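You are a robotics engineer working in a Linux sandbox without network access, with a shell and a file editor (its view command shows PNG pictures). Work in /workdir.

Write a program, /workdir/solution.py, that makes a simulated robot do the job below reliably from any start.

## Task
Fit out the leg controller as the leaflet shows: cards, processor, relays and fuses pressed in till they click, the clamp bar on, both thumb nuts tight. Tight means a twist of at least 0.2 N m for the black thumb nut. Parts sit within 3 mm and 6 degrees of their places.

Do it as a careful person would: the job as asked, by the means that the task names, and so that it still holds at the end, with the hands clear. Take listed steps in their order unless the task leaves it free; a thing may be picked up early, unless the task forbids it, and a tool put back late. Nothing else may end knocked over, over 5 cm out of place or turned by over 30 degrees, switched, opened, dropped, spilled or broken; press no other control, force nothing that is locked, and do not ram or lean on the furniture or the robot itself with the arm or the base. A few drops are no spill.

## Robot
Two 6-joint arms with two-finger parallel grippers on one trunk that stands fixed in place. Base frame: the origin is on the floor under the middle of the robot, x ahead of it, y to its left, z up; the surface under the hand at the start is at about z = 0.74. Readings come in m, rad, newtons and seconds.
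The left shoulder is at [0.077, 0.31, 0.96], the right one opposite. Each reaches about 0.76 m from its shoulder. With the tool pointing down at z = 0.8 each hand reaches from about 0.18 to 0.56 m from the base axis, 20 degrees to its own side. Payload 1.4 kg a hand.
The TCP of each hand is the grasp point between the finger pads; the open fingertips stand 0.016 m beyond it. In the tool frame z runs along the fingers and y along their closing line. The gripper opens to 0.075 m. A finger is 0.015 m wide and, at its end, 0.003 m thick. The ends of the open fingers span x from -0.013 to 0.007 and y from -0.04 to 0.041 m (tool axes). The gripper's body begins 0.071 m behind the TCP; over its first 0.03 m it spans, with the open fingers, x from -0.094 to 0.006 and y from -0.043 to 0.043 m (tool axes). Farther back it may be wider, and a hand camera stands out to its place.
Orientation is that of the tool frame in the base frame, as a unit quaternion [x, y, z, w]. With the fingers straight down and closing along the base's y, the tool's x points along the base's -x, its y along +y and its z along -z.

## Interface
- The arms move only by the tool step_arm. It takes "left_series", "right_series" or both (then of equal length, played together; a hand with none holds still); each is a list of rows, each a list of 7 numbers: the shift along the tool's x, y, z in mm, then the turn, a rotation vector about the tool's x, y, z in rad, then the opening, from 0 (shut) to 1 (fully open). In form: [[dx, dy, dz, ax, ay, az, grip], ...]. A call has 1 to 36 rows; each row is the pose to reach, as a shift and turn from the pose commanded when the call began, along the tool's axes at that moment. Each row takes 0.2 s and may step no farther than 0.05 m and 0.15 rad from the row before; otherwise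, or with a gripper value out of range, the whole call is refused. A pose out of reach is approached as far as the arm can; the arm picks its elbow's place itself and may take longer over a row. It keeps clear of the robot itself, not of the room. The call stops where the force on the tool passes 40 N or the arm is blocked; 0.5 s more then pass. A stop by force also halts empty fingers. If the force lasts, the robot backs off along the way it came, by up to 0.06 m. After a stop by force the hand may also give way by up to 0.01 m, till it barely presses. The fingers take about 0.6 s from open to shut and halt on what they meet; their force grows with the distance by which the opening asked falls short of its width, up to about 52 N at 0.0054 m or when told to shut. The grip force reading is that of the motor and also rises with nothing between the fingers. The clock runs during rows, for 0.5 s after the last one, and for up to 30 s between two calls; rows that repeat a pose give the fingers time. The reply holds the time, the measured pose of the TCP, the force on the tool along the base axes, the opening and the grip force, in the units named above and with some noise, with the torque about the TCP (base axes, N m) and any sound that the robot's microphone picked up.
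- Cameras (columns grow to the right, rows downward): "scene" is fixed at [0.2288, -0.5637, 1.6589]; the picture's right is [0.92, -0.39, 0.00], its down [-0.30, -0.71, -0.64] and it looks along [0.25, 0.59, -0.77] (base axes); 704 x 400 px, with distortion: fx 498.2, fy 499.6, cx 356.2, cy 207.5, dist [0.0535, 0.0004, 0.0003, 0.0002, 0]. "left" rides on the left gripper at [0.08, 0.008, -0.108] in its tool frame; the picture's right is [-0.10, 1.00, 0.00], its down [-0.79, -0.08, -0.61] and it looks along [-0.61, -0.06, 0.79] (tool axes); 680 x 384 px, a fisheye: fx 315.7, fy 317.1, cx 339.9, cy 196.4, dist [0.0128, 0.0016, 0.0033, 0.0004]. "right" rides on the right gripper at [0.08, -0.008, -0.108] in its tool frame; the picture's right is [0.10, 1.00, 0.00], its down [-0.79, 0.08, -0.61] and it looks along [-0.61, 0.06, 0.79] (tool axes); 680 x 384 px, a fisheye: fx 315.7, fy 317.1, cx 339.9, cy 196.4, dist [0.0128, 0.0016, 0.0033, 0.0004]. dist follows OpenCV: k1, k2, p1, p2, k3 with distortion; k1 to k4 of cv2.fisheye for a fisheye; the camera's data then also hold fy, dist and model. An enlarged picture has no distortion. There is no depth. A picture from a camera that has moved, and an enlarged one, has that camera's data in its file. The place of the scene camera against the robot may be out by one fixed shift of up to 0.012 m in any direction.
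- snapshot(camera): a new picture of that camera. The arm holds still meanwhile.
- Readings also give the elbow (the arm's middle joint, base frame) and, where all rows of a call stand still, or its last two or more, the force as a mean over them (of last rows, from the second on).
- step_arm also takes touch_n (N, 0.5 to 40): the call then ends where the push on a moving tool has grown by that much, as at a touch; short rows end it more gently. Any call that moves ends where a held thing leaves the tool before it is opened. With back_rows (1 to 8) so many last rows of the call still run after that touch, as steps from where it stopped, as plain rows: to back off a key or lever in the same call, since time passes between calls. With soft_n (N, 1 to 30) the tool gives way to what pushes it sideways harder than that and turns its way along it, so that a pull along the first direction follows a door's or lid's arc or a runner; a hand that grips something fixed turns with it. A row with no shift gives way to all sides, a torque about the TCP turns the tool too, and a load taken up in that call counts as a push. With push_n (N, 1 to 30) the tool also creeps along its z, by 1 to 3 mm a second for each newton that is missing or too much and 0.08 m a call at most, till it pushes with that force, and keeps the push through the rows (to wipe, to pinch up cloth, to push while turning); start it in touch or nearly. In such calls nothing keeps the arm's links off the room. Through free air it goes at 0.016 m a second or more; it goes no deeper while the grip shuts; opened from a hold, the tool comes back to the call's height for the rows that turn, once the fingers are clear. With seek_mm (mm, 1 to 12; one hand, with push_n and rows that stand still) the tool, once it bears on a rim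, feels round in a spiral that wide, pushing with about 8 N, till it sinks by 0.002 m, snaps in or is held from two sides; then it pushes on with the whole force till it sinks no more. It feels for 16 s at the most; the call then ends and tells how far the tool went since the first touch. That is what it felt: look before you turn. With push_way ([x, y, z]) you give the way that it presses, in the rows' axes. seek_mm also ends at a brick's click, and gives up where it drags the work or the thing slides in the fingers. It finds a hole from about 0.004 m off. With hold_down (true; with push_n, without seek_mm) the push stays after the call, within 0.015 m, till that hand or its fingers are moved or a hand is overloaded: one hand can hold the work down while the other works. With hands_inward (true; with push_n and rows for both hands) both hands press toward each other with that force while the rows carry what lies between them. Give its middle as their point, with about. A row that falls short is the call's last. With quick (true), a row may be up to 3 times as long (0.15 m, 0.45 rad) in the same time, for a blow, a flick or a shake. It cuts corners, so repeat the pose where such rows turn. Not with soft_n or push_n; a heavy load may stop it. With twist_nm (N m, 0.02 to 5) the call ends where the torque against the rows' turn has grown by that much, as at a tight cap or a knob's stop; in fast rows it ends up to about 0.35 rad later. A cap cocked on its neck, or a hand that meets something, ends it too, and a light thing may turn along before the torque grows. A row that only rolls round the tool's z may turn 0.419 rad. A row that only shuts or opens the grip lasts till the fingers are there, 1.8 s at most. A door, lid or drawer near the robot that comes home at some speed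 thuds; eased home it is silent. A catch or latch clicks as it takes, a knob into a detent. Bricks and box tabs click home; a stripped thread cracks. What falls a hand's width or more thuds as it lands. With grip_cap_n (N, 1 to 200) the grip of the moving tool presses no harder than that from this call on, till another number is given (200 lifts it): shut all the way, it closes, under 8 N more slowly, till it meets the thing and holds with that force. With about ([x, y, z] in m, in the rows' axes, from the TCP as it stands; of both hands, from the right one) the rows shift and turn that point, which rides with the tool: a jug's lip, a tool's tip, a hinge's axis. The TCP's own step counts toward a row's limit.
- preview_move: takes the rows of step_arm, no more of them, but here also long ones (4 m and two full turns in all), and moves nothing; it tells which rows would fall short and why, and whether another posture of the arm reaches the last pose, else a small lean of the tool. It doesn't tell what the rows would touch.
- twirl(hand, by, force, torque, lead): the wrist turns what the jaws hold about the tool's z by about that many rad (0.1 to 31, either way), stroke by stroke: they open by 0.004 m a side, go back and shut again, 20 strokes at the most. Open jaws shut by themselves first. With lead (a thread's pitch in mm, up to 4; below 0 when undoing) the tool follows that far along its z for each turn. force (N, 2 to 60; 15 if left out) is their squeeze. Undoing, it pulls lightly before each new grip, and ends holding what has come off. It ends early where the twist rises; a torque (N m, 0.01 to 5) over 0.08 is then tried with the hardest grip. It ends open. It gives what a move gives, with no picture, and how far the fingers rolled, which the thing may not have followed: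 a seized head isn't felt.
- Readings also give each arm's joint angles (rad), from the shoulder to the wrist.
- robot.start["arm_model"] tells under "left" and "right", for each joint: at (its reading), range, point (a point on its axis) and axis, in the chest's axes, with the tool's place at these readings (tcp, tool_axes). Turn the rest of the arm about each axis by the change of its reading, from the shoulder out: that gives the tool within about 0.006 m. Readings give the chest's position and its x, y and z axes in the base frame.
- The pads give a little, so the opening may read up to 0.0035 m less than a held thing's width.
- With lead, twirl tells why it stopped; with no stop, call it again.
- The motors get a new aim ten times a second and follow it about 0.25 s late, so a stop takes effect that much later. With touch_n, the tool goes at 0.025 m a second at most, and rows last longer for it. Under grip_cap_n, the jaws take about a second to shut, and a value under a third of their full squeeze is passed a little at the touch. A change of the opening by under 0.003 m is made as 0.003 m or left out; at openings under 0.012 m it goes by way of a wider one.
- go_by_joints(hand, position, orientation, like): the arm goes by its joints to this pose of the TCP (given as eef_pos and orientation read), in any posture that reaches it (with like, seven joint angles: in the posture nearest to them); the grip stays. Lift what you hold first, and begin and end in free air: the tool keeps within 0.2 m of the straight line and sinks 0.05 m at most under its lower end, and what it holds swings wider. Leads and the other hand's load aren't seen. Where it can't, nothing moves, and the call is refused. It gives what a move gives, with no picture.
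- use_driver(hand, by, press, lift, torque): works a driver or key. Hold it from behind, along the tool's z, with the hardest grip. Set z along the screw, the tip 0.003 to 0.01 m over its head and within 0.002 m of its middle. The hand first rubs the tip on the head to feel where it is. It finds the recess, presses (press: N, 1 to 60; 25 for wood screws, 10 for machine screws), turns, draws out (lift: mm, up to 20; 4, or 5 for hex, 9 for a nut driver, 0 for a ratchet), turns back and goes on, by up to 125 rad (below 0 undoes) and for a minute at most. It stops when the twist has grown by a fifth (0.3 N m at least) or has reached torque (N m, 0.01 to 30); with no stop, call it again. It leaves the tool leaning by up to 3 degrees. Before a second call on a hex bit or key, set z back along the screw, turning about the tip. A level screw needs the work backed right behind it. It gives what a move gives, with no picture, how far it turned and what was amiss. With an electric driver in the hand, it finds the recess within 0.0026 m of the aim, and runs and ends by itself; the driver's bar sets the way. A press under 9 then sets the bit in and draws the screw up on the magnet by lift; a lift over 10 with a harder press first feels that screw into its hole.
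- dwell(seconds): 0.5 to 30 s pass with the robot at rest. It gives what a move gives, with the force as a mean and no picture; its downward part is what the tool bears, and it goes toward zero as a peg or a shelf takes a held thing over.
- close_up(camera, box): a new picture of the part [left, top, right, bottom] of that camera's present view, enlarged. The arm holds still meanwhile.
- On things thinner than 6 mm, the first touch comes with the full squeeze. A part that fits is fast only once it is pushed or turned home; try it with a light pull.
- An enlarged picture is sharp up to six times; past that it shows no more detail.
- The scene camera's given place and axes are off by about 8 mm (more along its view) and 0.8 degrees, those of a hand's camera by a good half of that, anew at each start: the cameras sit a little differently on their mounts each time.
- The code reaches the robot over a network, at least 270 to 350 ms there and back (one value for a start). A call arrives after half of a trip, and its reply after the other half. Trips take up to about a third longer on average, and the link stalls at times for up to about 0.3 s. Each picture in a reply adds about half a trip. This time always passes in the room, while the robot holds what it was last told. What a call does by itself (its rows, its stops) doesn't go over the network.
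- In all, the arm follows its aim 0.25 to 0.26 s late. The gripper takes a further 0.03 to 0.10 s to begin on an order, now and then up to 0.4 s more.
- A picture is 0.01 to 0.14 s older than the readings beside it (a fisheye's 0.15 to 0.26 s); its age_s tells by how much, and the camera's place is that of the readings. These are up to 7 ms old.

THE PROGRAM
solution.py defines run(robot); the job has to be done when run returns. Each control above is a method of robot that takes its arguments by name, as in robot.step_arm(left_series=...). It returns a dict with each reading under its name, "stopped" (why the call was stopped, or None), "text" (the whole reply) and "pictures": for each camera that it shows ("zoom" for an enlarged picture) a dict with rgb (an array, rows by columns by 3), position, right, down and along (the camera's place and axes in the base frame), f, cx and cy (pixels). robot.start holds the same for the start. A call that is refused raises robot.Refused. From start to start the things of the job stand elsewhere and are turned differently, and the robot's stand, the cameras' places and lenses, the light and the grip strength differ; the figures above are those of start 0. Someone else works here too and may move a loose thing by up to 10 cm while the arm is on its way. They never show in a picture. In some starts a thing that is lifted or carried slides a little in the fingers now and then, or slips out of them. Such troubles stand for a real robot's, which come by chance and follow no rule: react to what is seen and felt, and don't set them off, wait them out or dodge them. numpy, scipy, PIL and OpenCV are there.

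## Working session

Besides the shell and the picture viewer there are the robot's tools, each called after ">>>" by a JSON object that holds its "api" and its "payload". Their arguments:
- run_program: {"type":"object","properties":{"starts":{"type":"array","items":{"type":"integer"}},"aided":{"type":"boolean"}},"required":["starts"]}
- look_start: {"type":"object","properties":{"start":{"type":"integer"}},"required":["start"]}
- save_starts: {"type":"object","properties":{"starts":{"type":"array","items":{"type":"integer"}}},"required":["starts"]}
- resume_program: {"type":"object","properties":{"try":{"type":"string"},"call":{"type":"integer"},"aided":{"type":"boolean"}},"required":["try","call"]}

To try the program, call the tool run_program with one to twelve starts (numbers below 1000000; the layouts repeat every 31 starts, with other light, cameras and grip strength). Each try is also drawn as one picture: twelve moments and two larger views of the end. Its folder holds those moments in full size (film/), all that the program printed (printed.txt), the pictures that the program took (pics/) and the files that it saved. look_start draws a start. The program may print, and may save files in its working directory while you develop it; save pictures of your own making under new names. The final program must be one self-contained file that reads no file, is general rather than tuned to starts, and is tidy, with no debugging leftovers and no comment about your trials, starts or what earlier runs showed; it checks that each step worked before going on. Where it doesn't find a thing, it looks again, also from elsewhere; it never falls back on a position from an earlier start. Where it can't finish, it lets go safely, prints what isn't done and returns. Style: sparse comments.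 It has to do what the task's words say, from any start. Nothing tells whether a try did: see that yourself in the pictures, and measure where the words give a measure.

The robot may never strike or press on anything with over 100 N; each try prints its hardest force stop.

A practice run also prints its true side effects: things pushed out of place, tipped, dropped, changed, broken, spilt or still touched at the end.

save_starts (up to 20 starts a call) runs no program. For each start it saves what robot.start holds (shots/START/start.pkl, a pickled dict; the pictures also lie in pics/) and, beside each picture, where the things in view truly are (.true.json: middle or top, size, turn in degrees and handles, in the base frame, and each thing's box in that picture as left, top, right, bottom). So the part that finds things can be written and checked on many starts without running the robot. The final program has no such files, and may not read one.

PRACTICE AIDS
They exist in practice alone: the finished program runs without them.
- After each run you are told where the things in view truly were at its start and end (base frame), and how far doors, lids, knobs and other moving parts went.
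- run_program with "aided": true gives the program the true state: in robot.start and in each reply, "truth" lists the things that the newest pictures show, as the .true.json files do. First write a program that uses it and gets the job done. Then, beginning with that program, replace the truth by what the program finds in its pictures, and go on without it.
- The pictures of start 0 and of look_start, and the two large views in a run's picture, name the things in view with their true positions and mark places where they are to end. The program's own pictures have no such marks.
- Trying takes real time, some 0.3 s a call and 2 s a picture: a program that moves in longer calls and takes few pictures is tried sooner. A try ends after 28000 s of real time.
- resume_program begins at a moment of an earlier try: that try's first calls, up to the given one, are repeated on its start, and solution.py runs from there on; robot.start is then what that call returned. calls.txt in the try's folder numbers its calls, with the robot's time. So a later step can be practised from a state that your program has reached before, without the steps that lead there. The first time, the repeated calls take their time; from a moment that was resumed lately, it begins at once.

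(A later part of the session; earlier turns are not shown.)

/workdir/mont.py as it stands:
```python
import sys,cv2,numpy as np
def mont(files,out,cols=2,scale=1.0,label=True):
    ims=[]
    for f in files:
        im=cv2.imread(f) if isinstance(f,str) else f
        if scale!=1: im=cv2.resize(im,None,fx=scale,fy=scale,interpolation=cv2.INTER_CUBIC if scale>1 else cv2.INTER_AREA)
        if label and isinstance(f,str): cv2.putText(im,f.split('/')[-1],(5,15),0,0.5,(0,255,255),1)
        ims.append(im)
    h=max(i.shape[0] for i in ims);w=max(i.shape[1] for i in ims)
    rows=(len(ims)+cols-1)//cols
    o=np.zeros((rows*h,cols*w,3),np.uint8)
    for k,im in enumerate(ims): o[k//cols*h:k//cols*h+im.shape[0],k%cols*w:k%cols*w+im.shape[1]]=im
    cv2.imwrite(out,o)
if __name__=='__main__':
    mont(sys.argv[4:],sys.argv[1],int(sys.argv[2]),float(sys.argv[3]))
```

```bash
cd /workdir; grep -v -e holder -e cand -e '^\.$' runs/022_start0/printed.txt | cut -c1-170 | head -150
```

```text
  38     inspect relay 0.7 0.46 [418.4 -370.9 751.5]r[-5.7 90.4 4.8] 21 [-0.8  0.5 -4.1]
  38   plan relay 4.0 ('right', '[-10.9  0.  -4.2]r[0. 60. 0.]', np.float64(28.0), '[414.4 -371.3 762.5]r[-8.9 150.3  1.6]')
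  40     sight 0.72 210 0.8 778 [ 2.8  0.5 -0.1] 0.4
  41         glide 1 2 [0.7 0.  3.7] [-0.3 -0.6 -2.1]
  42         glide 2 2 [ 0.2 -1.1  0.8] [-0.6  0.4 -2.2]
  43     sight 0.68 201 0.83 747 [ 0.3  0.1 -0.1] 0.1
  44         glide 1 3 [-0.2 -0.4  0.4] [-1.1  0.1 -2.6]
  45         glide 2 3 [-0.3 -0.7 -0.2] [-1.   0.5 -2.4]
  46         glide 3 3 [-0.8 -0.9  1.8] [-0.4  0.7 -4.3]
  47         glide 4 3 [-0.8 -0.9  1.8] [ 0.2  1.5 -5.7]
  48         glide 5 3 [-0.7 -1.1  1.6] [ 0.7  2.2 -7. ]
  49         glide 6 3 [-0.7 -1.   1.6] [ 1.1  3.  -8.4]
  50     shut 27.0 28.0
  53     hold 0.33 [0.5 0.1 -0.7]r[0.3 -0.5 -0.7] 27.0
  53   bring right inf 3.7 ('[-0.9 0. 32.3]r[-0. -165.  -0.]', '[362.6 69.8 828.5]r[-27.6 48.  72.4]')
  53       way [24.  3. -2.]
  55     hold 0.17 [-0.1 0. -0.2]r[0.3 0.2 -0.1] 27.0
  57     sight 0.75 84 0.88 789 [-0.6 -2.2 -3.2] 4.7
  58         glide 1 4 [-1.5 -0.3 -1.8] [-0.2 -0.8  2. ]
  59         glide 2 4 [-0.8 -0.2  0.7] [ 0.2 -0.8  1. ]
  60         glide 3 4 [ 0.7 -0.8  0.2] [-0.6 -0.   0.9]
  61         glide 4 4 [ 0.4  1.1 -0.4] [-0.9 -1.3  1.4]
  62     sight 0.82 88 0.86 917 [0.  1.4 3.2] 3.4
  63         glide 1 3 [-1.9  0.3  0.3] [-0.8 -1.6  0.8]
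  64         glide 2 3 [-0.9 -0.2  1.6] [-0.7 -1.4 -0.7]
  65         glide 3 3 [-0.8 -0.8 -0.1] [-0.2 -0.6 -0.2]
  66         glide 4 3 [-1.3 -0.7 -1.1] [ 0.6 -0.6  0.9]
  67         glide 5 3 [ 0.1 -0.9 -0.9] [ 0.1 -0.1  1.6]
  68         glide 6 3 [-0.8 -0.7 -0.4] [0.6 0.  1.9]
  69     shut 27.0 28.0
  74     hold 0.81 [0.1 -0.2 -2.3]r[-0.4 1.4 0.1] 27.0
  74   bring left 0.9 0.9 False
  74       way [50. 27. 10.  4. -2.]
  77     hold 0.71 [-0.  0.1 0.2]r[0.5 0.3 -0.3] 27.0
  77     offset [-0.8 -6.7 35.5]r[-0.2 -0. -0.1]
  78         glide 1 3 [ 0.7  0.4 -0.6] [ 0.6 -1.4 -0.8]
  79         glide 2 3 [-0.9 -0.1 -0.4] [ 1.5 -1.8 -0.5]
  80         glide 3 3 [ 2.3 -1.3  0.2] [-0.8 -0.7 -0.7]
  81         glide 4 3 [-0.7  0.  -2.1] [ 0.2 -1.3  1.6]
  82         glide 5 3 [-0.4 -0.  -2.2] [ 0.7 -0.9  3.4]
  83         glide 6 3 [-0.4 -0.3 -1. ] [ 0.9 -0.9  4. ]
  84     hold 0.68 [0.3 -0.2 -0.3]r[-0.6 -1.2 -0.1] 27.0
  84     offset [0.7 -2.1 15.8]r[-1. -1.4 -0.2]
  85         glide 1 2 [ 0.5  0.  -0.2] [ 0.9 -1.3  4.5]
  86         glide 2 2 [ 0.5 -2.1  1.6] [ 0.5 -0.1  3.3]
  87         glide 3 2 [-0.6 -1.3 -0.5] [ 0.4 -0.7  4.1]
  88         glide 4 2 [-1.1 -1.1 -0.6] [1.3 0.1 4.6]
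  89     landed [0.4 2. 12.1]r[0.3 0.1 0. ] [0. 0.]
  91         glide 1 1 [ 0.4 -2.1  1.3] [1.6 0.7 5.7]
  92         glide 2 1 [-0.2 -0.6  0.5] [1.9 0.9 5.4]
  93     hold 0.58 [-0.2 0.  0.1]r[-0.2 0.8 0.1] 27.0
  93     offset [-0.3 -2.4 17.3]r[-0.3 0.6 0. ]
  94         glide 1 2 [-0.5 -0.3  2.1] [ 1.7 -0.3  3.6]
  95         glide 2 2 [ 0.7 -0.8  4.5] [ 0.7 -0.2 -0.5]
  96         glide 3 2 [ 1.2 -0.8  1.4] [ 0.   0.5 -0.6]
  97         glide 4 2 [ 0.7 -0.2 -0.4] [-0.2  0.7  0.1]
  98     landed [-0.5 -0.9 9.8]r[-0.1 -0.  0.1] [-0.24 -1.18]
 100     hold 0.55 [-0.1 -0.  0.1]r[0.1 0.9 0.2] 27.0
 100     offset [-2.1 -2.8 9.3]r[-0.2 0.8 0.4]
 103         glide 1 1 [1.3 1.3 2.6] [ 0.7 -1.8  4.8]
 104         glide 2 1 [ 0.5 -0.2  1.7] [ 0.2 -2.   3.4]
 105     hold 0.55 [0.1 -0.1 -0.1]r[-0.2 -1. -0.1] 27.0
 105     offset [1.5 -0.4 17.6]r[-0.2 -1.2 -0.4]
 106         glide 1 2 [ 0.7 -0.2  3.2] [-0.1 -1.9  0.5]
 107         glide 2 2 [ 1.1 -2.7  3.3] [-0.9  0.4 -1.8]
 108         glide 3 2 [-0.3 -1.2 -1.3] [-0.4  0.9  0.2]
 109         glide 4 2 [-0.8 -0.4 -1.4] [0.2 0.7 1.4]
 110     landed [2.1 0.8 10.2]r[0.  0.1 -0.1] [1.03 0.51]
 112         glide 1 1 [-0.5 -2.8  3.9] [1.8 0.8 4.3]
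 113         glide 2 1 [ 0.4 -1.5  2.1] [1.4 2.  2.9]
 114         glide 3 1 [1.  0.1 1.3] [0.5 1.5 2. ]
 115     hold 0.61 [-0.1 0.  0.2]r[-0.1 -0.1 -0.1] 27.0
 115     offset [-1.8 -0.9 18.5]r[-0.1 -0. -0.2]
 116         glide 1 3 [ 0.1  1.  -0.3] [0.4 0.  2.3]
 117         glide 2 3 [0.  1.  2.7] [ 0.6 -0.5 -0.3]
 118         glide 3 3 [ 2.1 -0.4  1.8] [-1.1  0.5 -1.5]
 119         glide 4 3 [ 1.   0.1 -0.2] [-1.7  0.2 -0.9]
 120         glide 5 3 [ 0.2  0.3 -1.5] [-1.6 -0.1  0.7]
 121     landed [-0.9 -0.2 9.8]r[-0.1 0.4 -0.2] [-0.26  0.05]
 123     hold 0.65 [-0.2 -0.  0.3]r[-0.2 0.6 -0.1] 27.0
 123     offset [-1.6 -1.1 9.8]r[-0.6 0.9 -0.2]
 126         glide 1 1 [ 0.2 -0.6  1.7] [ 1.3 -0.3  5.5]
 127     hold 0.55 [0.2 -0. -0.2]r[-0. -0.9 -0. ] 27.0
 127     offset [1.3 -0. 17.8]r[-0.4 -0.9 -0.4]
 128         glide 1 2 [ 1.2 -0.1  0.3] [ 0.3 -0.3  5.2]
 129         glide 2 2 [ 0.2 -0.2 -0.1] [ 0.3 -0.6  5.6]
 130     landed [0.7 1.6 9.7]r[0.4 -0.  0. ] [0.68 0.74]
 132         glide 1 1 [-0.5 -0.9  0.9] [ 0.3 -0.6  5.6]
 133     hold 0.4 [-0.2 0.  0.3]r[0.1 0.8 0.2] 27.0
 133     offset [0.8 -1.2 18.2]r[-0.1 0.6 0.1]
 134         glide 1 2 [ 0.3 -0.3  3.3] [ 0.7 -0.4  2.4]
 135         glide 2 2 [ 1.4 -3.   4.9] [-1.5  0.7 -1.9]
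 136         glide 3 2 [-0.7 -0.9  0.5] [-0.5  0.9 -1.3]
 137         glide 4 2 [-0.6  0.1 -1. ] [0.1 0.6 0.1]
 138     landed [0.4 0.8 8.1]r[0.1 -0.2 0. ] [ 0.25 -0.21]
 140     hold 0.66 [0.1 -0.1 -0.6]r[0.4 0.5 0.1] 27.0
 140     offset [0.1 -0.4 5.7]r[0.5 0.2 0.1]
 141     press 10 [0.8 -0.4 1.5]r[-0.2 -0.3 0.1] [-0.93  0.29  9.93]  0.16
 142     press 13 [1.3 -1.1 -0.2]r[-0.3 -0.4 0.1] [ 1.82 -1.09 13.2 ]  0.2
 143     press 16 [2.3 -1.6 -5.3]r[-0.5 -0.7 0.1] [ 0.23 -0.33 14.  ] snap 0.24
 148   seated 0.79 [-0. -0.1 0.5]r[0.3 -1.2 0.2]
 148 time 155 22
 148       way [ 6. -4.]
 153     inspect red fuse 0.59 0.55 [501.5 -218.1 757.9]r[108.3 -31. 109.3] 2 [-0.4 -0.1  1. ]
 153   plan red fuse 5.2 ('right', '[12.1 0.  1. ]r[109.6  -0. -142.8]', np.float64(28.8), '[502.3 -218.6 770. ]r[45.8 158.5 -6.8]')
 155     sight 0.81 155 0.95 583 [-0.3 -0.5 -1.9] 1.6
 156         glide 1 2 [ 0.2 -0.1  3.8] [ 1.6  0.1 -0.9]
 157         glide 2 2 [ 2.3 -0.6  3.9] [-0.6  0.6 -3.8]
 158         glide 3 2 [1.4 0.2 1.6] [-1.6  0.3 -4.5]
 159         glide 4 2 [ 0.6  0.2 -0. ] [-1.9  0.1 -4.1]
 160     sight 0.81 144 0.95 531 [ 0.2  0.  -0.3] 0.3
 161         glide 1 3 [-0.7  0.6 -0.2] [-1.1 -0.8 -3.8]
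 162         glide 2 3 [-1.4  1.  -1.7] [-0.1 -0.4 -2.1]
 163         glide 3 3 [-2.1  0.9  2.5] [ 1.6 -0.6 -5. ]
 164         glide 4 3 [-0.4  0.7  2.2] [ 1.7 -1.3 -6.7]
 165         glide 5 3 [-0.3  0.4  2.2] [ 1.9 -1.7 -8.5]
 166         glide 6 3 [-0.3  0.4  2.1] [  2.   -2.  -10.1]
 167     shut 27.8 28.8
 170     hold 0.46 [-0.2 -0.1 1.3]r[-0.1 0.9 0. ] 27.8
 170   bring right inf 4.4 ('[0.  5. 25.2]r[110.4 110.4 -29.6]', '[404.4 -111.5 896. ]r[-33.4 -84.2 -53.9]')
 172     hold 0.75 [0.6 0.1 -0.6]r[0. -0.7 0.1] 27.8
 172       way [19. -8.]
 174     sight 0.82 73 0.8 325 [-0.6  4.  -1.3] 1.2
 175         glide 1 3 [-3.8  0.1  0.4] [-1.2 -1.   0.8]
 176         glide 2 3 [-3.3 -0.4 -0.4] [ 0.5 -1.   1.3]
 177         glide 3 3 [0.6 0.4 1.1] [-0.8 -1.5  0.2]
 178     sight 0.8 72 0.82 314 [0.2 0.  0. ] 0.7
 179         glide 1 3 [-0.9  0.2  1.6] [-0.3 -1.4 -0.7]
 180         glide 2 3 [-1.5 -0.2  0.3] [ 0.4 -1.5 -0.7]
 181         glide 3 3 [ 0.8 -0.1  0.1] [-0.9 -1.4 -0.7]
 182     shut 8.5 8.6
 187     hold 0.8 [0.2 -1.5 0.2]r[0.8 -0.1 0. ] 8.5
 187   bring left 0.8 0.8 False
 187       way [11. -3.]
 189     hold 0.55 [-0.1 -0.6 -0.3]r[-0.3 0.  0.3] 8.5
 189     offset [-1.1 -1.1 34.6]r[-0.4 0.1 -0.7]
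 190         glide 1 2 [1.1 0.7 2.4] [ 0.7  0.6 -0.9]
 191         glide 2 2 [ 1.7 -0.8  1.4] [-0.8  0.4 -1.8]
 192         glide 3 2 [ 1.1 -0.5  0.2] [-1.7  0.8 -1.8]
 193     hold 0.54 [-0. -0.9 -0.3]r[-0.9 -0.6 -0.3] 8.5
 193     offset [0.1 -0.5 18.2]r[-0.8 -0.7 -0.3]
 194         glide 1 2 [-1.6 -0.4 -0.1] [ 0.9  0.2 -1.2]
 195         glide 2 2 [-1.1 -0.7 -0.1] [ 1.4  0.1 -1. ]
 196         glide 3 2 [ 1.2 -0.1  0.1] [-0.1  0.2 -1.3]
 197         glide 4 2 [ 1.5  0.5 -0. ] [-0.6  0.5 -1.2]
 198     landed [0.8 -2. 10.8]r[-0.4 0.2 0.2] [0. 0.]
 200         glide 1 1 [-0.1  0.7  1.3] [ 0.5 -0.9  5.2]
 201     hold 0.6 [-0.1 -0.4 -0.2]r[-0.1 0.8 0.5] 8.5
 201     offset [-0.4 3.6 18.5]r[0.5 1.2 0.5]
 202         glide 1 2 [2.7 0.6 3.9] [-0.5 -1.2  2.2]
```

View /workdir/start0/pics/000_scene.png

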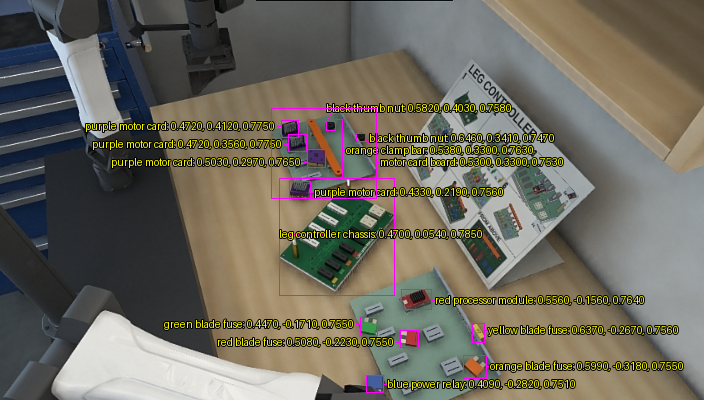

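```bash
cd /workdir; grep -l seek_mm -r dev old runs/*/calls.txt 2>/dev/null | head -20; ls runs | wc -l; ls dev old; cat dev/lag.py; cat dev/load.py
```

```text
40
dev:
ba0.py
both.sh
cal_board.py
cal_ch.py
cal_grip.py
cal_nut.py
cal_parts.py
crop.py
ed.py
feas.py
fkerr.py
fkerr2.py
fric.py
j1.py
j2.py
j3.py
kp.py
kq.py
lag.py
load.py
m1.py
m2.py
m3.py
m4.py
m5.py
m6.py
m7.py
m8.py
off.py
re.py
rec.py
s1.py
show.py
simple.py
vis.py
x.py

old:
src_a
x_a.py
from dev.load import *
from sol import *
def moves(run):
    L=load(run,False); aim={h:tool_pose(L[0][3],h) for h in HANDS}; rd=dict(aim); out=[]
    for n,name,k,r in L:
        if name!='step_arm': continue
        for h in HANDS:
            rows=k.get(h+'_series')
            if not rows: continue
            A=[aim[h]@pose(rot(x[3:6]),x[:3]) for x in rows]
            R=tool_pose(r,h)
            out.append(dict(n=n,h=h,qa=np.array([ik(h,a)[0] for a in [aim[h]]+A]),q0=ik(h,rd[h])[0],q=ik(h,R)[0],A=[aim[h]]+A,R=R,f=np.array(r[h+'_contact_force']),gap=r[h+'_finger_gap'],stop=r['stopped']))
            aim[h]=R if r['stopped'] else A[-1]; rd[h]=R
    return out
if __name__=='__main__':
  for run in sys.argv[1:]:
    for m in moves(run):
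        step=np.abs(np.diff(m['qa'],axis=0)).max()
        mv=m['qa'][-1]-m['qa'][0]
        if 0<step<0.04 and np.abs(mv).max()>0.01 and norm(m['A'][-1][:3,3]-m['R'][:3,3])<14:
            print(m['n'],m['h'][0],len(m['qa'])-1,'aimmove',(mv/DEG).round(1),'lag',((m['qa'][-1]-m['q'])/DEG).round(2),'mm',(m['A'][-1][:3,3]-m['R'][:3,3]).round(1))
import pickle,cv2,numpy as np,sys
sys.path.insert(0,'/workdir')
from mont import mont
np.set_printoptions(precision=2, suppress=True, linewidth=170)
def load(run,decode=True):
    out=[];f=open(f'/workdir/runs/{run}/log.pk','rb')
    while True:
        try: n,name,k,r=pickle.load(f)
        except Exception: break
        if decode:
          for p in r.get('pictures',{}).values():
            if 'png' in p: p['rgb']=cv2.imdecode(p['png'],1)[...,::-1].copy()
        out.append((n,name,k,r))
    return out
def rgb(p):
    if 'rgb' not in p: p['rgb']=cv2.imdecode(p['png'],1)[...,::-1].copy()
    return p['rgb']
def lab(im,t):
    im=np.ascontiguousarray(im[...,::-1]).copy(); cv2.putText(im,str(t),(5,18),0,0.6,(0,255,255),2); return im
def partviews(run):
    out=[];nm=None
    for n,name,k,r in load(run,False):
        if name=='note': nm=k
        elif name=='close_up' and nm: out.append((nm,n,r['pictures']['zoom'],r.get('truth')))
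    return out
```

```bash
cd /workdir; grep -v -e holder -e cand -e '^\.$' -e glide runs/022_start0/printed.txt | cut -c1-170 | sed -n '62,110p'; echo; grep -v -e holder -e cand -e '^\.$' -e glide runs/022_start20/printed.txt | cut -c1-170 | head -60
```

```text
 187       way [11. -3.]
 189     hold 0.55 [-0.1 -0.6 -0.3]r[-0.3 0.  0.3] 8.5
 189     offset [-1.1 -1.1 34.6]r[-0.4 0.1 -0.7]
 193     hold 0.54 [-0. -0.9 -0.3]r[-0.9 -0.6 -0.3] 8.5
 193     offset [0.1 -0.5 18.2]r[-0.8 -0.7 -0.3]
 198     landed [0.8 -2. 10.8]r[-0.4 0.2 0.2] [0. 0.]
 201     hold 0.6 [-0.1 -0.4 -0.2]r[-0.1 0.8 0.5] 8.5
 201     offset [-0.4 3.6 18.5]r[0.5 1.2 0.5]
 205     landed [-0.6 0.5 11.5]r[-0.3 -0.3 -0. ] [-0.47  1.21]
 207     hold 0.52 [-0.1 -0.6 -0.3]r[-0.4 0.2 -0.1] 8.5
 207     offset [-1.3 1.6 10.9]r[-0.2 0.1 -0.3]
 212     hold 0.63 [-0.8 -1.6 -0.7]r[-1.4 0.2 -2.5] 8.5
 212     offset [0.2 1.2 17.7]r[-1.1 0.1 -2.4]
 217     landed [0.4 -0.1 11.3]r[0. -0.1 0.2] [0.29 0.25]
 219     hold 0.57 [-0.2 -0.1 -0.1]r[0.1 -0.1 -0.7] 8.5
 219     offset [-0.3 1.5 10.3]r[0.3 -0.3 -0.9]
 225     hold 0.62 [0. 1.1 0.6]r[0.7 -0. -0.5] 8.5
 225     offset [-0.2 2.1 19.3]r[0.7 0.1 -0.6]
 231     landed [2.3 -3.7 11.8]r[-1. -0.4 0.1] [ 0.46 -0.65]
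 237     hold 0.65 [-0.  1.4 0.6]r[1. -0. -0.4] 8.5
 237     offset [-1.1 5.8 19.9]r[1.4 -0. -0.6]
 243     landed [-1.3 -1.4 11.5]r[-0.8 -0.1 -0.1] [-0.91  1.59]
 249     hold 0.64 [-0.  0.4 0.2]r[0.2 -0. -0. ] 8.5
 249     offset [-0.3 4.3 17.7]r[0.5 0.2 0.1]
 252     landed [2.3 -0.9 12.1]r[-0.7 -0.4 0.2] [-0.15  2.  ]
 257     hold 0.62 [-0. 0. -0.]r[0.1 0. -0.3] 8.5
 257     offset [-1.9 3.8 18.6]r[0.2 0. -0.5]
 261     landed [-1.4 -0.6 11.4]r[-0.4 -0.2 0. ] [-1.56  2.  ]
Traceback (most recent call last):
  File "solution.py", line 2385, in run
    F.plug_in(kind, F.free_seats(kind)); break
    ~~~~~~~~~^^^^^^^^^^^^^^^^^^^^^^^^^^
  File "solution.py", line 2305, in plug_in
    self.enter(part, seat)
    ~~~~~~~~~~^^^^^^^^^^^^
  File "solution.py", line 2285, in enter
    raise Trouble(f'the {part.kind.name} does not find its slots')
<run_path>.Trouble: the red fuse does not find its slots



  39     inspect relay 0.84 0.65 [453. -453.  762.6]r[-103.2  41.7 101.1] 1 [ 1.7 -0.9 -0.1]
  39   plan relay 4.1 ('right', '[-7.  0.  0.5]r[127.3  0. 127.3]', np.float64(28.0), '[452.6 -452.5 769.6]r[66.3 166.2 -1.6]')
  41     sight 0.87 159 0.94 1009 [-1.2  0.8 -0.3] 1.5
  44     sight 0.9 154 0.94 1015 [-0.1 -0.1 -0.2] 0.2
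  51     shut 26.9 28.0
  54     hold 0.85 [0.4 -0.2 -0.3]r[-0.7 0.3 -0.3] 26.9
  54   bring right inf 3.6 ('[0. -4.9 21. ]r[-110.4 110.4  29.6]', '[386.6 -82.1 833.1]r[-78.  1.9 111.2]')
  54       way [11.  5. -2.]
  56     hold 0.83 [0. -0. 0.]r[-0.1 -0.2 -0.1] 26.9
  58     sight 0.91 82 0.9 737 [ 0.  -0.8 -0.1] 0.4
  62     sight 0.89 80 0.9 726 [-0.1  0.1 -0. ] 0.5
  69     shut 21.3 22.0
  74     hold 0.62 [0.1 -1.9 1.5]r[-1.5 -0.5 0.6] 21.0
  74   bring left 0.7 0.7 False
  74       way [56. 18. -2.]
  76     hold 0.59 [0. -0.5 0.2]r[-0.1 -0.1 -0.1] 21.0
  76     offset [-0.6 -3.3 37.7]r[-0.6 -0.1 0.4]
  80     hold 0.57 [0. -0.3 0.1]r[-0.4 0. -0.2] 21.0
  80     offset [0.2 -2.1 15.3]r[-0.4 -0.2 -0.2]
  85     landed [0.9 1.5 10.3]r[0.2 -0.2 -0.1] [0. 0.]
  91     hold 0.55 [-0.2 -0.  0. ]r[0. 0.4 0.1] 21.0
  91     offset [0.9 -4.7 12.4]r[-0.4 -0.1 0.3]
  96     landed [-2.5 -0.1 11.5]r[0.4 0.4 -0. ] [-0.52 -0.88]
 100     hold 0.58 [0.  0.1 -0. ]r[0.1 -0. -0.1] 21.0
 100     offset [1.7 -3. 15.5]r[-0.1 -0.3 0.1]
 105     landed [-0.4 0.1 10.7]r[-0.  0.4 -0. ] [ 0.99 -0.85]
 107     hold 0.47 [-0.1 -0.4 0.1]r[-0.4 0.2 -0. ] 21.0
 107     offset [-0.2 -1.4 6.6]r[-0.9 0.1 0. ]
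 108     press 10 [1.2 -1.6 4.7]r[-0.8 0.1 0.2] [-2.28  1.79 12.02]  0.12
 109     press 13 [1.8 -1.1 3.6]r[-0.7 0.1 -0. ] [ 0.77  0.07 14.21]  0.16
 110     press 16 [1.5 -1.8 -0.6]r[-0.8 -0.1 0.1] [-0.45 -0.68 16.02] snap 0.2
 115   seated 0.64 [0.1 0.2 0.2]r[1.2 -0.4 -0. ]
 115 time 121 21
 120     inspect red fuse 0.59 0.52 [451.6 -255.3 757.5]r[71.6 65.8 -74.5] 3 [-1.  -0.3 -0.2]
 120   plan red fuse 7.1 ('right', '[-13.3  0.  0.7]r[0. 75. 0.]', np.float64(28.8), '[451.6 -255.6 770.8]r[124.2 113.2 -18.9]')
 122     sight 0.02 128 0.0 588 [-1.4  1.2 -0.6] 0.3
 122     sight 0.06 178 0.0 597 [-11.2  12.8   6.3] 1.6
 122     sight 0.2 120 0.36 613 [13.5  2.6  0.4] 1.8
           ~~~~~~~~~~^^^^^^^^^^^^^
  File "solution.py", line 2220, in fetch
    self.pick(part, arm, grasp)
    ~~~~~~~~~^^^^^^^^^^^^^^^^^^
  File "solution.py", line 2163, in pick
    part.T = self.close_in(arm, part, part.T, grasp, way, 4)
             ~~~~~~~~~~~~~^^^^^^^^^^^^^^^^^^^^^^^^^^^^^^^^^^
  File "solution.py", line 2069, in close_in
    T = self.sight(part, T, self.look(arm, (T @ grasp.T)[:3, 3], radius), error)
  File "solution.py", line 2064, in sight
    raise Trouble(f'the {part.kind.name} does not show as expected')
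<run_path>.Trouble: the red fuse does not show as expected
```

```bash
cd /workdir; cat dev/j2.py | head -40; ls runs/022_start0/st | sort -n | tr '\n' ' '; sed -n '190,200p' runs/022_start0/calls.txt | cut -c1-200; cat dev/fric.py | head -40
```

```text
import traceback
def land(F, part, seat, lead, force=7):
    arm, travel = part.arm, part.kind.travel
    arm.line(F.tool_at(part, seat, [*lead, travel + 7]), 2.5)
    arm.line(F.tool_at(part, seat, [*lead, travel - 4]), 1.2, hold=1)
def meas(F, part, seat):
    global DEBUG
    DEBUG = False; F.offset(part, seat); DEBUG = True
    return inv(F.world.chassis @ seat) @ part.pose
def push(F, part, seat, off, force):
    arm = part.arm
    goal = arm.pressing(F.tool_at(part, seat, [*off, part.kind.travel - 2]), -force * EZ, (F.world.chassis @ seat)[:3, 3])
    arm.play(arm.straight(goal, 4) + [goal] * 2)
def run(robot):
    robot = Rec(robot); REC.append(robot); t0 = _time.time()
    F = Fitter(robot); F.ready(); F.survey(); rng = np.random.default_rng(0)
    for kind in (PROCESSORS, RELAYS, FUSE_KINDS[0], CARDS):
        try:
            seats = F.free_seats(kind); part = F.fetch(kind, seats); seat = F.bring(part, seats); F.hover(part, seat); arm = part.arm
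            point(robot, F=F, part=part, seat=seat)
            print('LEAN', round(math.acos(-arm.pose[2, 2]) / DEG), fmt(inv(part.held)))
            lead = np.zeros(2); arm.heard = ''
            for k in range(7):
                want = rng.uniform(-2.5, 2.5, 2) * (k > 1)
                land(F, part, seat, lead + want); D = meas(F, part, seat)
                if k < 2: lead -= D[:2, 3]
                push(F, part, seat, [0, 0], 6); E = meas(F, part, seat)
                print('  want', want.round(1), 'land', fmt(D), 'push', fmt(E), arm.heard)
                if arm.heard: break
                arm.play(arm.straight(arm.reading, 6)); arm.line(F.tool_at(part, seat, [*E[:2, 3], kind.travel + 16]), 2, hold=2)
            if not arm.heard:
                land(F, part, seat, lead); print(fmt(meas(F, part, seat)))
                for force in (4, 6, 8, 10, 12, 14, 16, 19, 22, 26):
                    try: push(F, part, seat, [0, 0], force)
                    except Trouble as t: print(t); break
                    print('  force', force, arm.force, fmt(meas(F, part, seat)), round(norm(arm.aim[:3, 3] - arm.reading[:3, 3])), arm.heard)
                    if arm.heard: break
            F.let_go(arm, part.width); part.seat = seat
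        except Exception:
            _print(traceback.format_exc()[-700:]); return
1.pk 3.pk 5.pk 7.pk 9.pk 11.pk 13.pk 15.pk 17.pk 20.pk 22.pk 24.pk 26.pk 28.pk 30.pk 32.pk 35.pk 37.pk 39.pk 42.pk 52.pk 54.pk 56.pk 61.pk 73.pk 76.pk 83.pk 92.pk 99.pk 104.pk 114.pk 122.pk 126.pk 132.pk 139.pk 147.pk 150.pk 152.pk 154.pk 159.pk 169.pk 171.pk 173.pk 177.pk 186.pk 188.pk 192.pk 200.pk 206.pk 211.pk 218.pk 224.pk 236.pk 248.pk 256.pk 190 389.5 s step_arm
191 391.7 s step_arm
192 393.3 s step_arm
193 393.6 s close_up
194 395.4 s step_arm
195 397.5 s step_arm
196 399.0 s step_arm
197 400.4 s step_arm
198 402.5 s step_arm
199 404.7 s step_arm
200 406.3 s step_arm
from dev.vis import *
from dev.fkerr import camcal
run=sys.argv[1];L=load(run,False);cam=camcal(run,L);h='left'
CH=pose(rot(EZ*-90*DEG),[520,50,740]);q0=None;F=None
np.set_printoptions(precision=1)
for n,name,k,r in L:
    if name in('step_arm','dwell'):
        last=r
    if name=='note':
        qc=ik(h,r['T'])[0];qr=ik(h,rpose(last,h))[0]
        if q0 is None: q0=qc;print(last['text'],last['left_orientation'],last['left_joint angles'])
        print('\n',n,'c',(qc-q0)*1000,'r',(qr-q0)*1000,end=' ')
    if name=='close_up' and q0 is not None:
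        v=mkview(r['pictures']['zoom']);v.T=rpose(last,h)@cam[h];v.screens=[(gripper_model(75.),inv(cam[h]))]
        if F is None:
            F=max([fit_pose(CHASSIS,shifted(CH,[a,b,0]),[v],error=12,count=500,finest=1) for a in(-12,0,12) for b in(-12,0,12)],key=lambda f:f.quality).T
        f=fit_pose(CHASSIS,F,[v],error=3,count=800);F=f.T
        T=CH@inv(f.T)@v.T@inv(cam[h]);dq=ik(h,T)[0]-qr
        if 'dq0' not in dir(): dq0=dq
        print('t-r',(dq-dq0)*1000,end='')
```

```bash
cd /workdir; cat src/20_model.py src/30_vision.py
```

```text
# ---------------------------------------------------------------- solid models

MATERIALS = ['purple', 'red', 'orange', 'yellow', 'green', 'blue', 'gold', 'metal', 'black',
             'white', 'cream', 'pcb', 'mat', 'grey', 'slot', 'brass', 'finger', 'dark']
MAT = {name: i for i, name in enumerate(MATERIALS)}
NOTHING = len(MATERIALS)


class Solid:
    """A convex body between two polygons; `soft` is the radius its edges are rounded by."""

    def __init__(self, low, high, material, soft=0.0, smooth=False, weight=1.0):
        n = len(low)
        self.verts = np.vstack([low, high]).astype(float)
        self.material, self.soft, self.weight = MAT[material], soft, weight
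        i = np.arange(n)
        j = (i + 1) % n
        v = self.verts
        normals = unit(np.vstack([np.cross(v[j + n] - v[i], v[i + n] - v[j]),
                                  np.cross(v[i] - v[0], v[j] - v[0]).sum(0),
                                  np.cross(v[i + n] - v[n], v[j + n] - v[n]).sum(0)]))
        on = np.vstack([(v[i] + v[j] + v[i + n] + v[j + n]) / 4, v[:n].mean(0), v[n:].mean(0)])
        self.normals = normals * np.sign((normals * (on - v.mean(0))).sum(1))[:, None]
        self.offsets = (self.normals * on).sum(1) + soft
        self.edges = np.vstack([np.c_[i, j, i, i * 0 + n], np.c_[i + n, j + n, i, i * 0 + n + 1],
                                np.c_[j, j + n, i, j]])
        self.sharp = np.r_[np.full(2 * n, soft == 0), np.full(n, soft == 0 and not smooth)]


def box(x, y, z, material, soft=0.0, weight=1.0):
    (x0, x1), (y0, y1), (z0, z1) = [(min(a) + soft, max(a) - soft) for a in (x, y, z)]
    ring = [(x0, y0), (x1, y0), (x1, y1), (x0, y1)]
    return Solid([(*c, z0) for c in ring], [(*c, z1) for c in ring], material, soft, weight=weight)


def span(middle, width):
    return middle - width / 2, middle + width / 2


def slit(x, y, z, weight=1.0):
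    return box(x, y, (z - 0.02, z + 0.02), 'slot', weight=weight)


def rod(centre, radius, ends, material, axis=2, sides=16, weight=1.0):
    a = np.arange(sides) * 2 * math.pi / sides
    smooth = sides > 8
    ring = (1 + smooth * 3.3 / sides ** 2) * np.c_[np.cos(a), np.sin(a)]
    low, high = [np.insert(centre + r * ring, axis, e, axis=1) for r, e in zip(np.broadcast_to(radius, 2), ends)]
    return Solid(low, high, material, smooth=smooth, weight=weight)


class Model:
    def __init__(self, solids):
        self.solids = solids
        first_vert = np.cumsum([0] + [len(s.verts) for s in solids])
        self.first_face = np.cumsum([0] + [len(s.normals) for s in solids])[:-1]
        self.verts = np.vstack([s.verts for s in solids])
        self.normals = np.vstack([s.normals for s in solids])
        self.offsets = np.concatenate([s.offsets for s in solids])
        self.cores = np.concatenate([s.offsets - s.soft for s in solids])
        self.edges = np.vstack([s.edges + [v, v, f, f]
                                for s, v, f in zip(solids, first_vert, self.first_face)])
        self.sharp = np.concatenate([s.sharp for s in solids])
        self.owner = np.concatenate([np.full(len(s.edges), i) for i, s in enumerate(solids)])
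        self.material = np.array([s.material for s in solids])
        self.soft = np.array([s.soft for s in solids])
        self.weight = np.array([s.weight for s in solids])
        self.low = np.array([s.verts.min(0) - s.soft for s in solids])
        self.high = np.array([s.verts.max(0) + s.soft for s in solids])
        self.odd = [i for i, s in enumerate(solids)
                    if len(s.normals) != 6 or np.abs(s.normals).max(1).min() < 0.99999]
        self.centre = (self.low.min(0) + self.high.max(0)) / 2
        self.radius = norm(self.high.max(0) - self.centre)

    def cast(self, origin, rays):
        """Depth and solid index of the first hit of each ray (inf and -1 for a miss)."""
        depth, index = np.full(len(rays), np.inf), np.full(len(rays), -1)
        to = self.centre - origin
        near = np.flatnonzero(to @ to - (rays @ to) ** 2 / (rays * rays).sum(1) < self.radius ** 2)
        if not len(near):
            return depth, index
        d = rays[near]
        over = (1 / np.where(np.abs(d) < 1e-9, 1e-9, d)).astype(np.float32)
        enter, leave = np.float32(0), np.float32(1e9)
        for k in range(3):
            a = over[:, k, None] * (self.low[:, k] - origin[k]).astype(np.float32)
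            b = over[:, k, None] * (self.high[:, k] - origin[k]).astype(np.float32)
            enter, leave = np.maximum(enter, np.minimum(a, b)), np.minimum(leave, np.maximum(a, b))
        enter[enter > leave] = np.inf
        for i in self.odd:
            some = np.flatnonzero(enter[:, i] < np.inf)
            if len(some):
                s = self.solids[i]
                slope = d[some] @ s.normals.T + 1e-12
                t = (s.offsets - s.normals @ origin) / slope
                first = np.where(slope < 0, t, 0).max(1)
                enter[some, i] = np.where(first <= np.where(slope > 0, t, 1e9).min(1), first, np.inf)
        best = enter.argmin(1)
        depth[near] = enter[np.arange(len(near)), best]
        index[near] = np.where(depth[near] < np.inf, best, -1)
        return depth, index

    def glancing(self, origin, rays, depth, index):
        """Which of these hits meet their face so flatly that it may mirror the room."""
        flat = np.zeros(len(rays), bool)
        for i in np.unique(index[index >= 0]):
            some, s = np.flatnonzero(index == i), self.solids[i]
            face = ((origin + rays[some] * depth[some, None]) @ s.normals.T - s.offsets).argmax(1)
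            flat[some] = (s.normals[face] * unit(rays[some])).sum(1) > -0.48
        return flat

    def distance(self, pts):
        """A lower bound of the distance from each point to the model; negative inside."""
        flat = np.float32(pts.reshape(-1, 3).T)
        nearest = np.full(flat.shape[1], np.inf, np.float32)
        for s in self.solids:
            np.minimum(nearest, (np.float32(s.normals) @ flat - np.float32(s.offsets[:, None])).max(0), out=nearest)
        return nearest.reshape(pts.shape[:-1])

    @functools.lru_cache(None)
    def wire(self, pitch):
        """Points along the edges, at most `pitch` apart."""
        pts = []
        for s in self.solids:
            verts = s.verts + np.sign(s.verts - s.verts.mean(0)) * s.soft
            pts += [np.linspace(a, b, int(norm(b - a) / pitch) + 2) for a, b in verts[s.edges[:, :2]]]
        pts = np.vstack(pts)
        return pts[np.unique(np.round(pts / (0.6 * pitch)), axis=0, return_index=True)[1]]


def cast_all(things, origin, rays):
    """First hits among (model, pose) pairs: depth, material, thing and solid."""
    n = len(rays)
    depth, material = np.full(n, np.inf), np.full(n, NOTHING)
    thing, solid = np.full(n, -1), np.full(n, -1)
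    for k, (model, T) in enumerate(things):
        d, i = model.cast((origin - T[:3, 3]) @ T[:3, :3], rays @ T[:3, :3])
        nearer = d < depth
        depth[nearer], material[nearer] = d[nearer], model.material[i[nearer]]
        thing[nearer], solid[nearer] = k, i[nearer]
    return depth, material, thing, solid
# ---------------------------------------------------------------- pictures and pose fitting

def step(x, a, b):
    return np.clip((x - a) / (b - a), 0, 1)


def colour_table():
    """How well each of 32^3 white-balanced colours suits each material."""
    g = np.arange(32, dtype=np.float32) * 8 + 4
    rgb = np.stack(np.meshgrid(g, g, g, indexing='ij'), -1).reshape(1, -1, 3)
    h, s, v = cv2.cvtColor(rgb, cv2.COLOR_RGB2HSV)[0].T

    def hue(lo, hi, fade=8):
        return step(np.abs((h - (lo + hi) / 2 + 180) % 360 - 180), (hi - lo) / 2 + fade, (hi - lo) / 2)

    lit = step(v, 14, 30)
    dull = np.maximum(step(s, 0.5, 0.35), step(v, 45, 25))
    fits = dict(
        purple=hue(247, 305) * step(s, 0.18, 0.3) * lit,
        red=hue(340, 367, 6) * step(s, 0.35, 0.5) * lit,
        orange=hue(15, 30, 5) * step(s + 0.2 * step(h, 28, 21), 0.58, 0.72) * lit,
        yellow=hue(42, 60, 5) * step(s, 0.55, 0.7) * step(v, 40, 70),
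        green=hue(105, 142) * step(s, 0.4, 0.55) * step(v, 25, 45),
        blue=hue(210, 234) * step(s, 0.38, 0.52) * lit,
        gold=hue(28, 60) * step(s, 0.3, 0.5) * lit,
        metal=step(s, 0.6, 0.4),
        black=step(v, 115, 75) * dull,
        white=step(s, 0.35, 0.2) * step(v, 50, 100),
        cream=step(s, 0.4, 0.25) * step(v, 50, 100),
        pcb=hue(115, 170, 12) * step(s, 0.15, 0.35),
        mat=hue(95, 180, 20) * step(s, 0.05, 0.12) * step(s, 0.55, 0.4),
        grey=np.maximum(hue(185, 250, 20), step(s, 0.15, 0.05)) * step(s, 0.5, 0.36) * step(v, 30, 60),
        slot=step(v, 170, 100),
        brass=hue(25, 110, 15) * step(s, 0.3, 0.5),
        finger=step(v, 130, 90) * dull,
        dark=step(v, 120, 80) * dull)
    return np.array([fits[m] for m in MATERIALS] + [np.ones_like(v)], np.float32)


COLOURS = colour_table()
GLOSSY = np.isin(MATERIALS + [''], ['purple', 'red', 'orange', 'yellow', 'green', 'blue'])
DISTINCT = GLOSSY | np.isin(MATERIALS + [''], ['black', 'pcb', 'mat', 'finger'])


def colour_index(rgb):
    q = np.clip(rgb, 0, 255).astype(np.int32) >> 3
    return q[..., 0] << 10 | q[..., 1] << 5 | q[..., 2]


class View:
    """An undistorted picture with its camera's pose T; `screens` are things that ride with it."""

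    def __init__(self, picture, T, gain=(1, 1, 1), screens=()):
        self.rgb = picture['rgb']
        self.balance(gain)
        self.f, self.c = picture['f'], np.array([picture['cx'], picture['cy']])
        self.size = np.array(picture['rgb'].shape[1::-1])
        self.T, self.screens = T, list(screens)

    def balance(self, gain):
        self.gain, self.levels, self.masks = np.float32(gain), [self.rgb], {}

    def level(self, k):
        while len(self.levels) <= k:
            self.levels.append(cv2.pyrDown(self.levels[-1]))
        return self.levels[k]

    def project(self, pts):
        v = (pts - self.T[:3, 3]) @ self.T[:3, :3]
        depth = np.maximum(v[..., 2], 1.0)
        return v[..., :2] / depth[..., None] * self.f + self.c, depth

    def rays(self, uv):
        xy = (uv - self.c) / self.f
        return xy @ self.T[:3, :2].T + self.T[:3, 2]

    def inside(self, uv, margin=0):
        return ((uv >= margin) & (uv <= self.size - 1 - margin)).all(-1)

    def sample(self, uv, k=0):
        m = (uv / 2 ** k).astype(np.float32)
        return cv2.remap(self.level(k), m[..., 0], m[..., 1], cv2.INTER_LINEAR,
                         borderMode=cv2.BORDER_REPLICATE) * self.gain

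    def mask(self, material, uv, k=0):
        """How well the picture suits a material at these places; dark also means darker than the surroundings."""
        rgb = self.sample(uv, k)
        fits = COLOURS[MAT[material]][colour_index(rgb)]
        if material == 'dark':
            if material not in self.masks:
                width = int(32 * self.f / 8 / max(self.T[2, 3] - TABLE, 130)) | 1
                disc = cv2.getStructuringElement(cv2.MORPH_ELLIPSE, (width + 2, width + 2))
                self.masks[material] = cv2.morphologyEx(self.level(3).max(2), cv2.MORPH_CLOSE, disc, borderValue=255)
            m = np.float32(uv / 8)
            around_it = cv2.remap(self.masks[material], m[..., 0], m[..., 1], cv2.INTER_LINEAR,
                                  borderMode=cv2.BORDER_REPLICATE)
            fits = fits * step((rgb / self.gain).max(-1) / (around_it + 1.0), 0.78, 0.6)
        return fits

    def level_for(self, point, size):
        return int(np.clip(math.log2(max(size * self.f / norm(point - self.T[:3, 3]), 1)), 0, 3))

    def cast(self, things, uv):
        near = [(m, self.T @ T) for m, T in self.screens]
        return cast_all(list(things) + near, self.T[:3, 3], self.rays(uv))

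    def glancing(self, model, T, uv, depth, solid):
        return model.glancing(apply(inv(T), self.T[:3, 3]), self.rays(uv) @ T[:3, :3], depth, solid)


class Outline:
    """Points on the visible edges of a posed model, with the material on either side."""

    def __init__(self, view, model, T, others=(), count=300, side=1.2):
        self.view = view
        facing = model.normals @ ((view.T[:3, 3] - T[:3, 3]) @ T[:3, :3]) > model.cores
        e = model.edges
        fa, fb = facing[e[:, 2]], facing[e[:, 3]]
        uv, depth = view.project(apply(T, model.verts))
        a, b = uv[e[:, 0]], uv[e[:, 1]]
        length = np.linalg.norm(b - a, axis=1)
        shown = ((fa != fb) | (fa & fb & model.sharp)) & (length > 0.5) & (model.weight[model.owner] > 0)
        shown &= (np.minimum(depth[e[:, 0]], depth[e[:, 1]]) > 15)
        shown &= (np.maximum(a, b) > 0).all(1) & (np.minimum(a, b) < view.size).all(1)
        ends = np.cumsum(np.where(shown, np.minimum(length, view.size.max()), 0))
        at = np.arange(0.5, ends[-1], max(3.0, ends[-1] / (2 * count)))
        k = np.searchsorted(ends, at)
        t = 0.04 + 0.92 * (ends[k] - at) / np.minimum(length[k], view.size.max())
        pts = model.verts[e[k, 0]] * t[:, None] + model.verts[e[k, 1]] * (1 - t[:, None])
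        p, z = view.project(apply(T, pts))
        keep = view.inside(p, 4)
        k, t, pts, p, z = k[keep], t[keep], pts[keep], p[keep], z[keep]
        own = model.owner[k]
        normal = ((b - a) / (length[:, None] + 1e-9))[k, ::-1] * [1, -1]
        middle = view.project(apply(T, (model.low + model.high) / 2))[0]
        normal *= np.where(((p - middle[own]) * normal).sum(1) < 0, -1, 1)[:, None]
        rim = model.soft[own] * view.f / z
        p = p + normal * rim[:, None]
        n = len(p)
        beside = np.vstack([p - side * normal, p + (side + 0.45 * rim[:, None]) * normal])
        d, material, thing, solid = view.cast([(model, T)] + list(others), beside)
        slack = 0.5 + 2 * model.soft[own] + 4 * side * z / view.f
        crease = (fa & fb)[k]
        keep = (thing[:n] == 0) & (solid[:n] == own) & (d[n:] > z - slack)
        keep &= ~crease | ((thing[n:] == 0) & (solid[n:] == own))
        same = material[:n] == material[n:]
        keep &= ~(same & ~crease & (d[n:] < z + slack))
        self.edge, self.t, self.pts, self.normal, self.rim = k[keep], t[keep], pts[keep], normal[keep], rim[keep]
        self.inner, self.outer = material[:n][keep], material[n:][keep]
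        sheen = 0.6 * view.glancing(model, T, beside, d, np.where((thing == 0) & GLOSSY[material], solid, -1))
        self.sheen = sheen.reshape(2, n, 1)[:, keep]
        self.weight = (model.weight[own] * np.where(same, 0.35, 1.0))[keep]

    def place(self, T):
        uv, depth = self.view.project(apply(T, self.pts))
        return uv + self.normal * self.rim[:, None], depth

    def search(self, T, k, reach):
        """Find the strongest fitting edges across each point, at pyramid level k."""
        uv = self.place(T)[0]
        s = np.arange(-reach - 3, reach + 4) * 2.0 ** k
        line = uv[:, None] + self.normal[:, None] * s[None, :, None]
        across = self.normal[:, None, ::-1] * [1, -1] * 2.0 ** k
        c = sum(self.view.sample(line + across * a, k) for a in (-1.2, 0, 1.2)) / 3
        index = colour_index(c)
        inner = COLOURS[self.inner[:, None], index]
        outer = np.where(((self.outer == NOTHING) & DISTINCT[self.inner])[:, None], 1 - 0.9 * inner,
                         COLOURS[self.outer[:, None], index])
        inner, outer = np.maximum([inner, outer], self.sheen)
        d = c[:, 2:] - c[:, :-2]
        grey = d.mean(2, keepdims=True)
        g = np.sqrt(grey[..., 0] ** 2 + 2 * ((d - grey) ** 2).mean(2))
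        dark = (self.outer == MAT['slot']) * 1.0 - (self.inner == MAT['slot'])
        mid, before, after = g[:, 2:-2], g[:, 1:-3], g[:, 3:-1]
        contrast = mid / (4 + 0.06 * c[:, 3:-3].mean(2))
        score = contrast ** 2 / (1 + contrast ** 2) * (mid >= before) * (mid > after)
        score *= dark[:, None] * grey[:, 2:-2, 0] <= 0
        score *= 0.03 + 0.97 * np.maximum(inner[:, 1:-5], inner[:, :-6] * 0.7)
        score *= 0.25 + 0.75 * np.maximum(outer[:, 5:-1], outer[:, 6:] * 0.7)
        shift = s[3:-3] + 2.0 ** k * 0.5 * (after - before) / np.maximum(2 * mid - before - after, 1e-6)
        top = np.argsort(-score * (1 + 0.02 * np.log1p(contrast)), axis=1)[:, :3]
        rows = np.arange(len(uv))[:, None]
        self.score = score[rows, top]
        self.found = (uv * self.normal).sum(1)[:, None] + np.where(self.score > 0, shift[rows, top], 0)

    def match(self, T, sigma):
        """Each point's distance (px) to its likeliest edge, and how well that edge supports it."""
        uv, depth = self.place(T)
        r = self.found - (uv * self.normal).sum(1)[:, None]
        support = self.score * np.exp(-0.5 * (r / sigma) ** 2)
        best = support.argmax(1)
        rows = np.arange(len(r))
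        return r[rows, best], support[rows, best], uv, depth

    def gradient(self, uv, depth):
        """Pixels along each normal per mm that the point moves."""
        view = self.view
        g = np.c_[self.normal, -((uv - view.c) / view.f * self.normal).sum(1)]
        return g @ view.T[:3, :3].T * (view.f / depth)[:, None]


class Fit:
    """A fitted pose; `info` is the information on a turn about `centre` and a shift."""

    def __init__(self, T, centre, views, quality=0.0, seen=0.0, info=np.zeros((6, 6))):
        self.T, self.centre, self.views, self.quality, self.seen, self.info = T, centre, views, quality, seen, info


def stiffness(turn, shift):
    return np.diag(1 / np.r_[np.broadcast_to(turn, 3) * DEG, np.broadcast_to(shift, 3)] ** 2)


def fit_pose(model, T, views, others=(), error=3.0, held=stiffness(15, 15), count=250, finest=0, play=0.001):
    """Align a model with the edges in the views, from a pose that is off by up to `error` mm.

    The information matrix `held` draws it to that first pose. Each view may itself be off by about `play` mm.
    """
    start, views = T, [copy.copy(v) for v in views]
    scales = [v.f / v.project(apply(T, model.centre))[1] for v in views]
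    strayed = np.zeros(2 * len(views))
    prior = np.eye(6 + len(strayed)) / play ** 2
    prior[:6, :6] = held
    while True:
        last = error * max(scales) <= 4.5 * 2 ** finest
        outlines = []
        for i, (view, s) in enumerate(zip(views, scales)):
            k = int(np.clip(round(math.log2(max(error * s, 1) / 5)), finest, 4))
            o = Outline(view, model, T, others, count if last else count * 2 // 3, 1.2 * 2 ** (0.7 * k))
            if len(o.pts) >= 4:
                reach = int(np.clip(error * s / 2 ** k + 1, 3, 16))
                o.search(T, k, reach)
                outlines.append((o, k, reach, np.r_[:6, 6 + 2 * i, 7 + 2 * i]))
        if not outlines:
            return Fit(T, apply(T, model.centre), views)
        for width in (0.6, 0.45, 0.3, 0.2, 0.2):
            centre = apply(T, model.centre)
            H, g = np.zeros(prior.shape), np.zeros(len(prior))
            for o, k, reach, i in outlines:
                r, support, uv, depth = o.match(T, max(0.8, width * reach) * 2 ** k)
                push = o.gradient(uv, depth)
                J = np.c_[np.cross(apply(T, o.pts) - centre, push), push, -push @ o.view.T[:3, :2]]
                w = support * o.weight * min(1.0, 60 / len(r)) / (0.5 * 2 ** k) ** 2
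                H[np.ix_(i, i)] += J.T @ (J * w[:, None])
                g[i] += J.T @ (r * w)
            away = np.r_[rotvec(start[:3, :3] @ T[:3, :3].T), apply(start, model.centre) - centre, -strayed]
            d = np.linalg.solve(H + prior, g + prior @ away)
            T = shifted(turned(T, d[:3], centre), d[3:6])
            strayed += d[6:]
            for view, shift in zip(views, d[6:].reshape(-1, 2)):
                view.T = shifted(view.T, view.T[:3, :2] @ shift)
        if last:
            break
        error *= 0.5
    good = sum((o.match(T, 1.2 * 2 ** k)[1] * o.weight).sum() for o, k, _, _ in outlines)
    seen = sum(o.weight.sum() for o, _, _, _ in outlines)
    info = H[:6, :6] - H[:6, 6:] @ np.linalg.solve((H + prior)[6:, 6:], H[6:, :6])
    return Fit(T, apply(T, model.centre), views, good / seen, seen, info)


def best_fit(model, starts, views, others=(), error=3.0, count=250, **options):
    """Try each starting pose coarsely, then finish the most promising ones."""
    rough = [fit_pose(model, T, views, others, error, count=count // 2, finest=1, **options) for T in starts]
    rough.sort(key=lambda fit: -fit.quality)
    kept = []
    for fit in rough:
        if len(kept) < 3 and fit.quality > 0.75 * rough[0].quality and all(
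                norm(fit.centre - k.centre) > 1 or angle(fit.T[:3, :3], k.T[:3, :3]) > 2 * DEG for k in kept):
            kept.append(fit)
    fine = [fit_pose(model, fit.T, fit.views, others, 1 + error / 8, count=count, **options)
            for fit in kept or rough[:1]]
    return max(fine, key=lambda fit: fit.quality)


def around(T, view, step):
    """The pose T and its neighbours a step to each side, as the view has them."""
    steps = [np.zeros(3)] + [s * step * view.T[:3, k] for k in range(3) for s in (-1, 1)]
    return [shifted(T, d) for d in steps]
```

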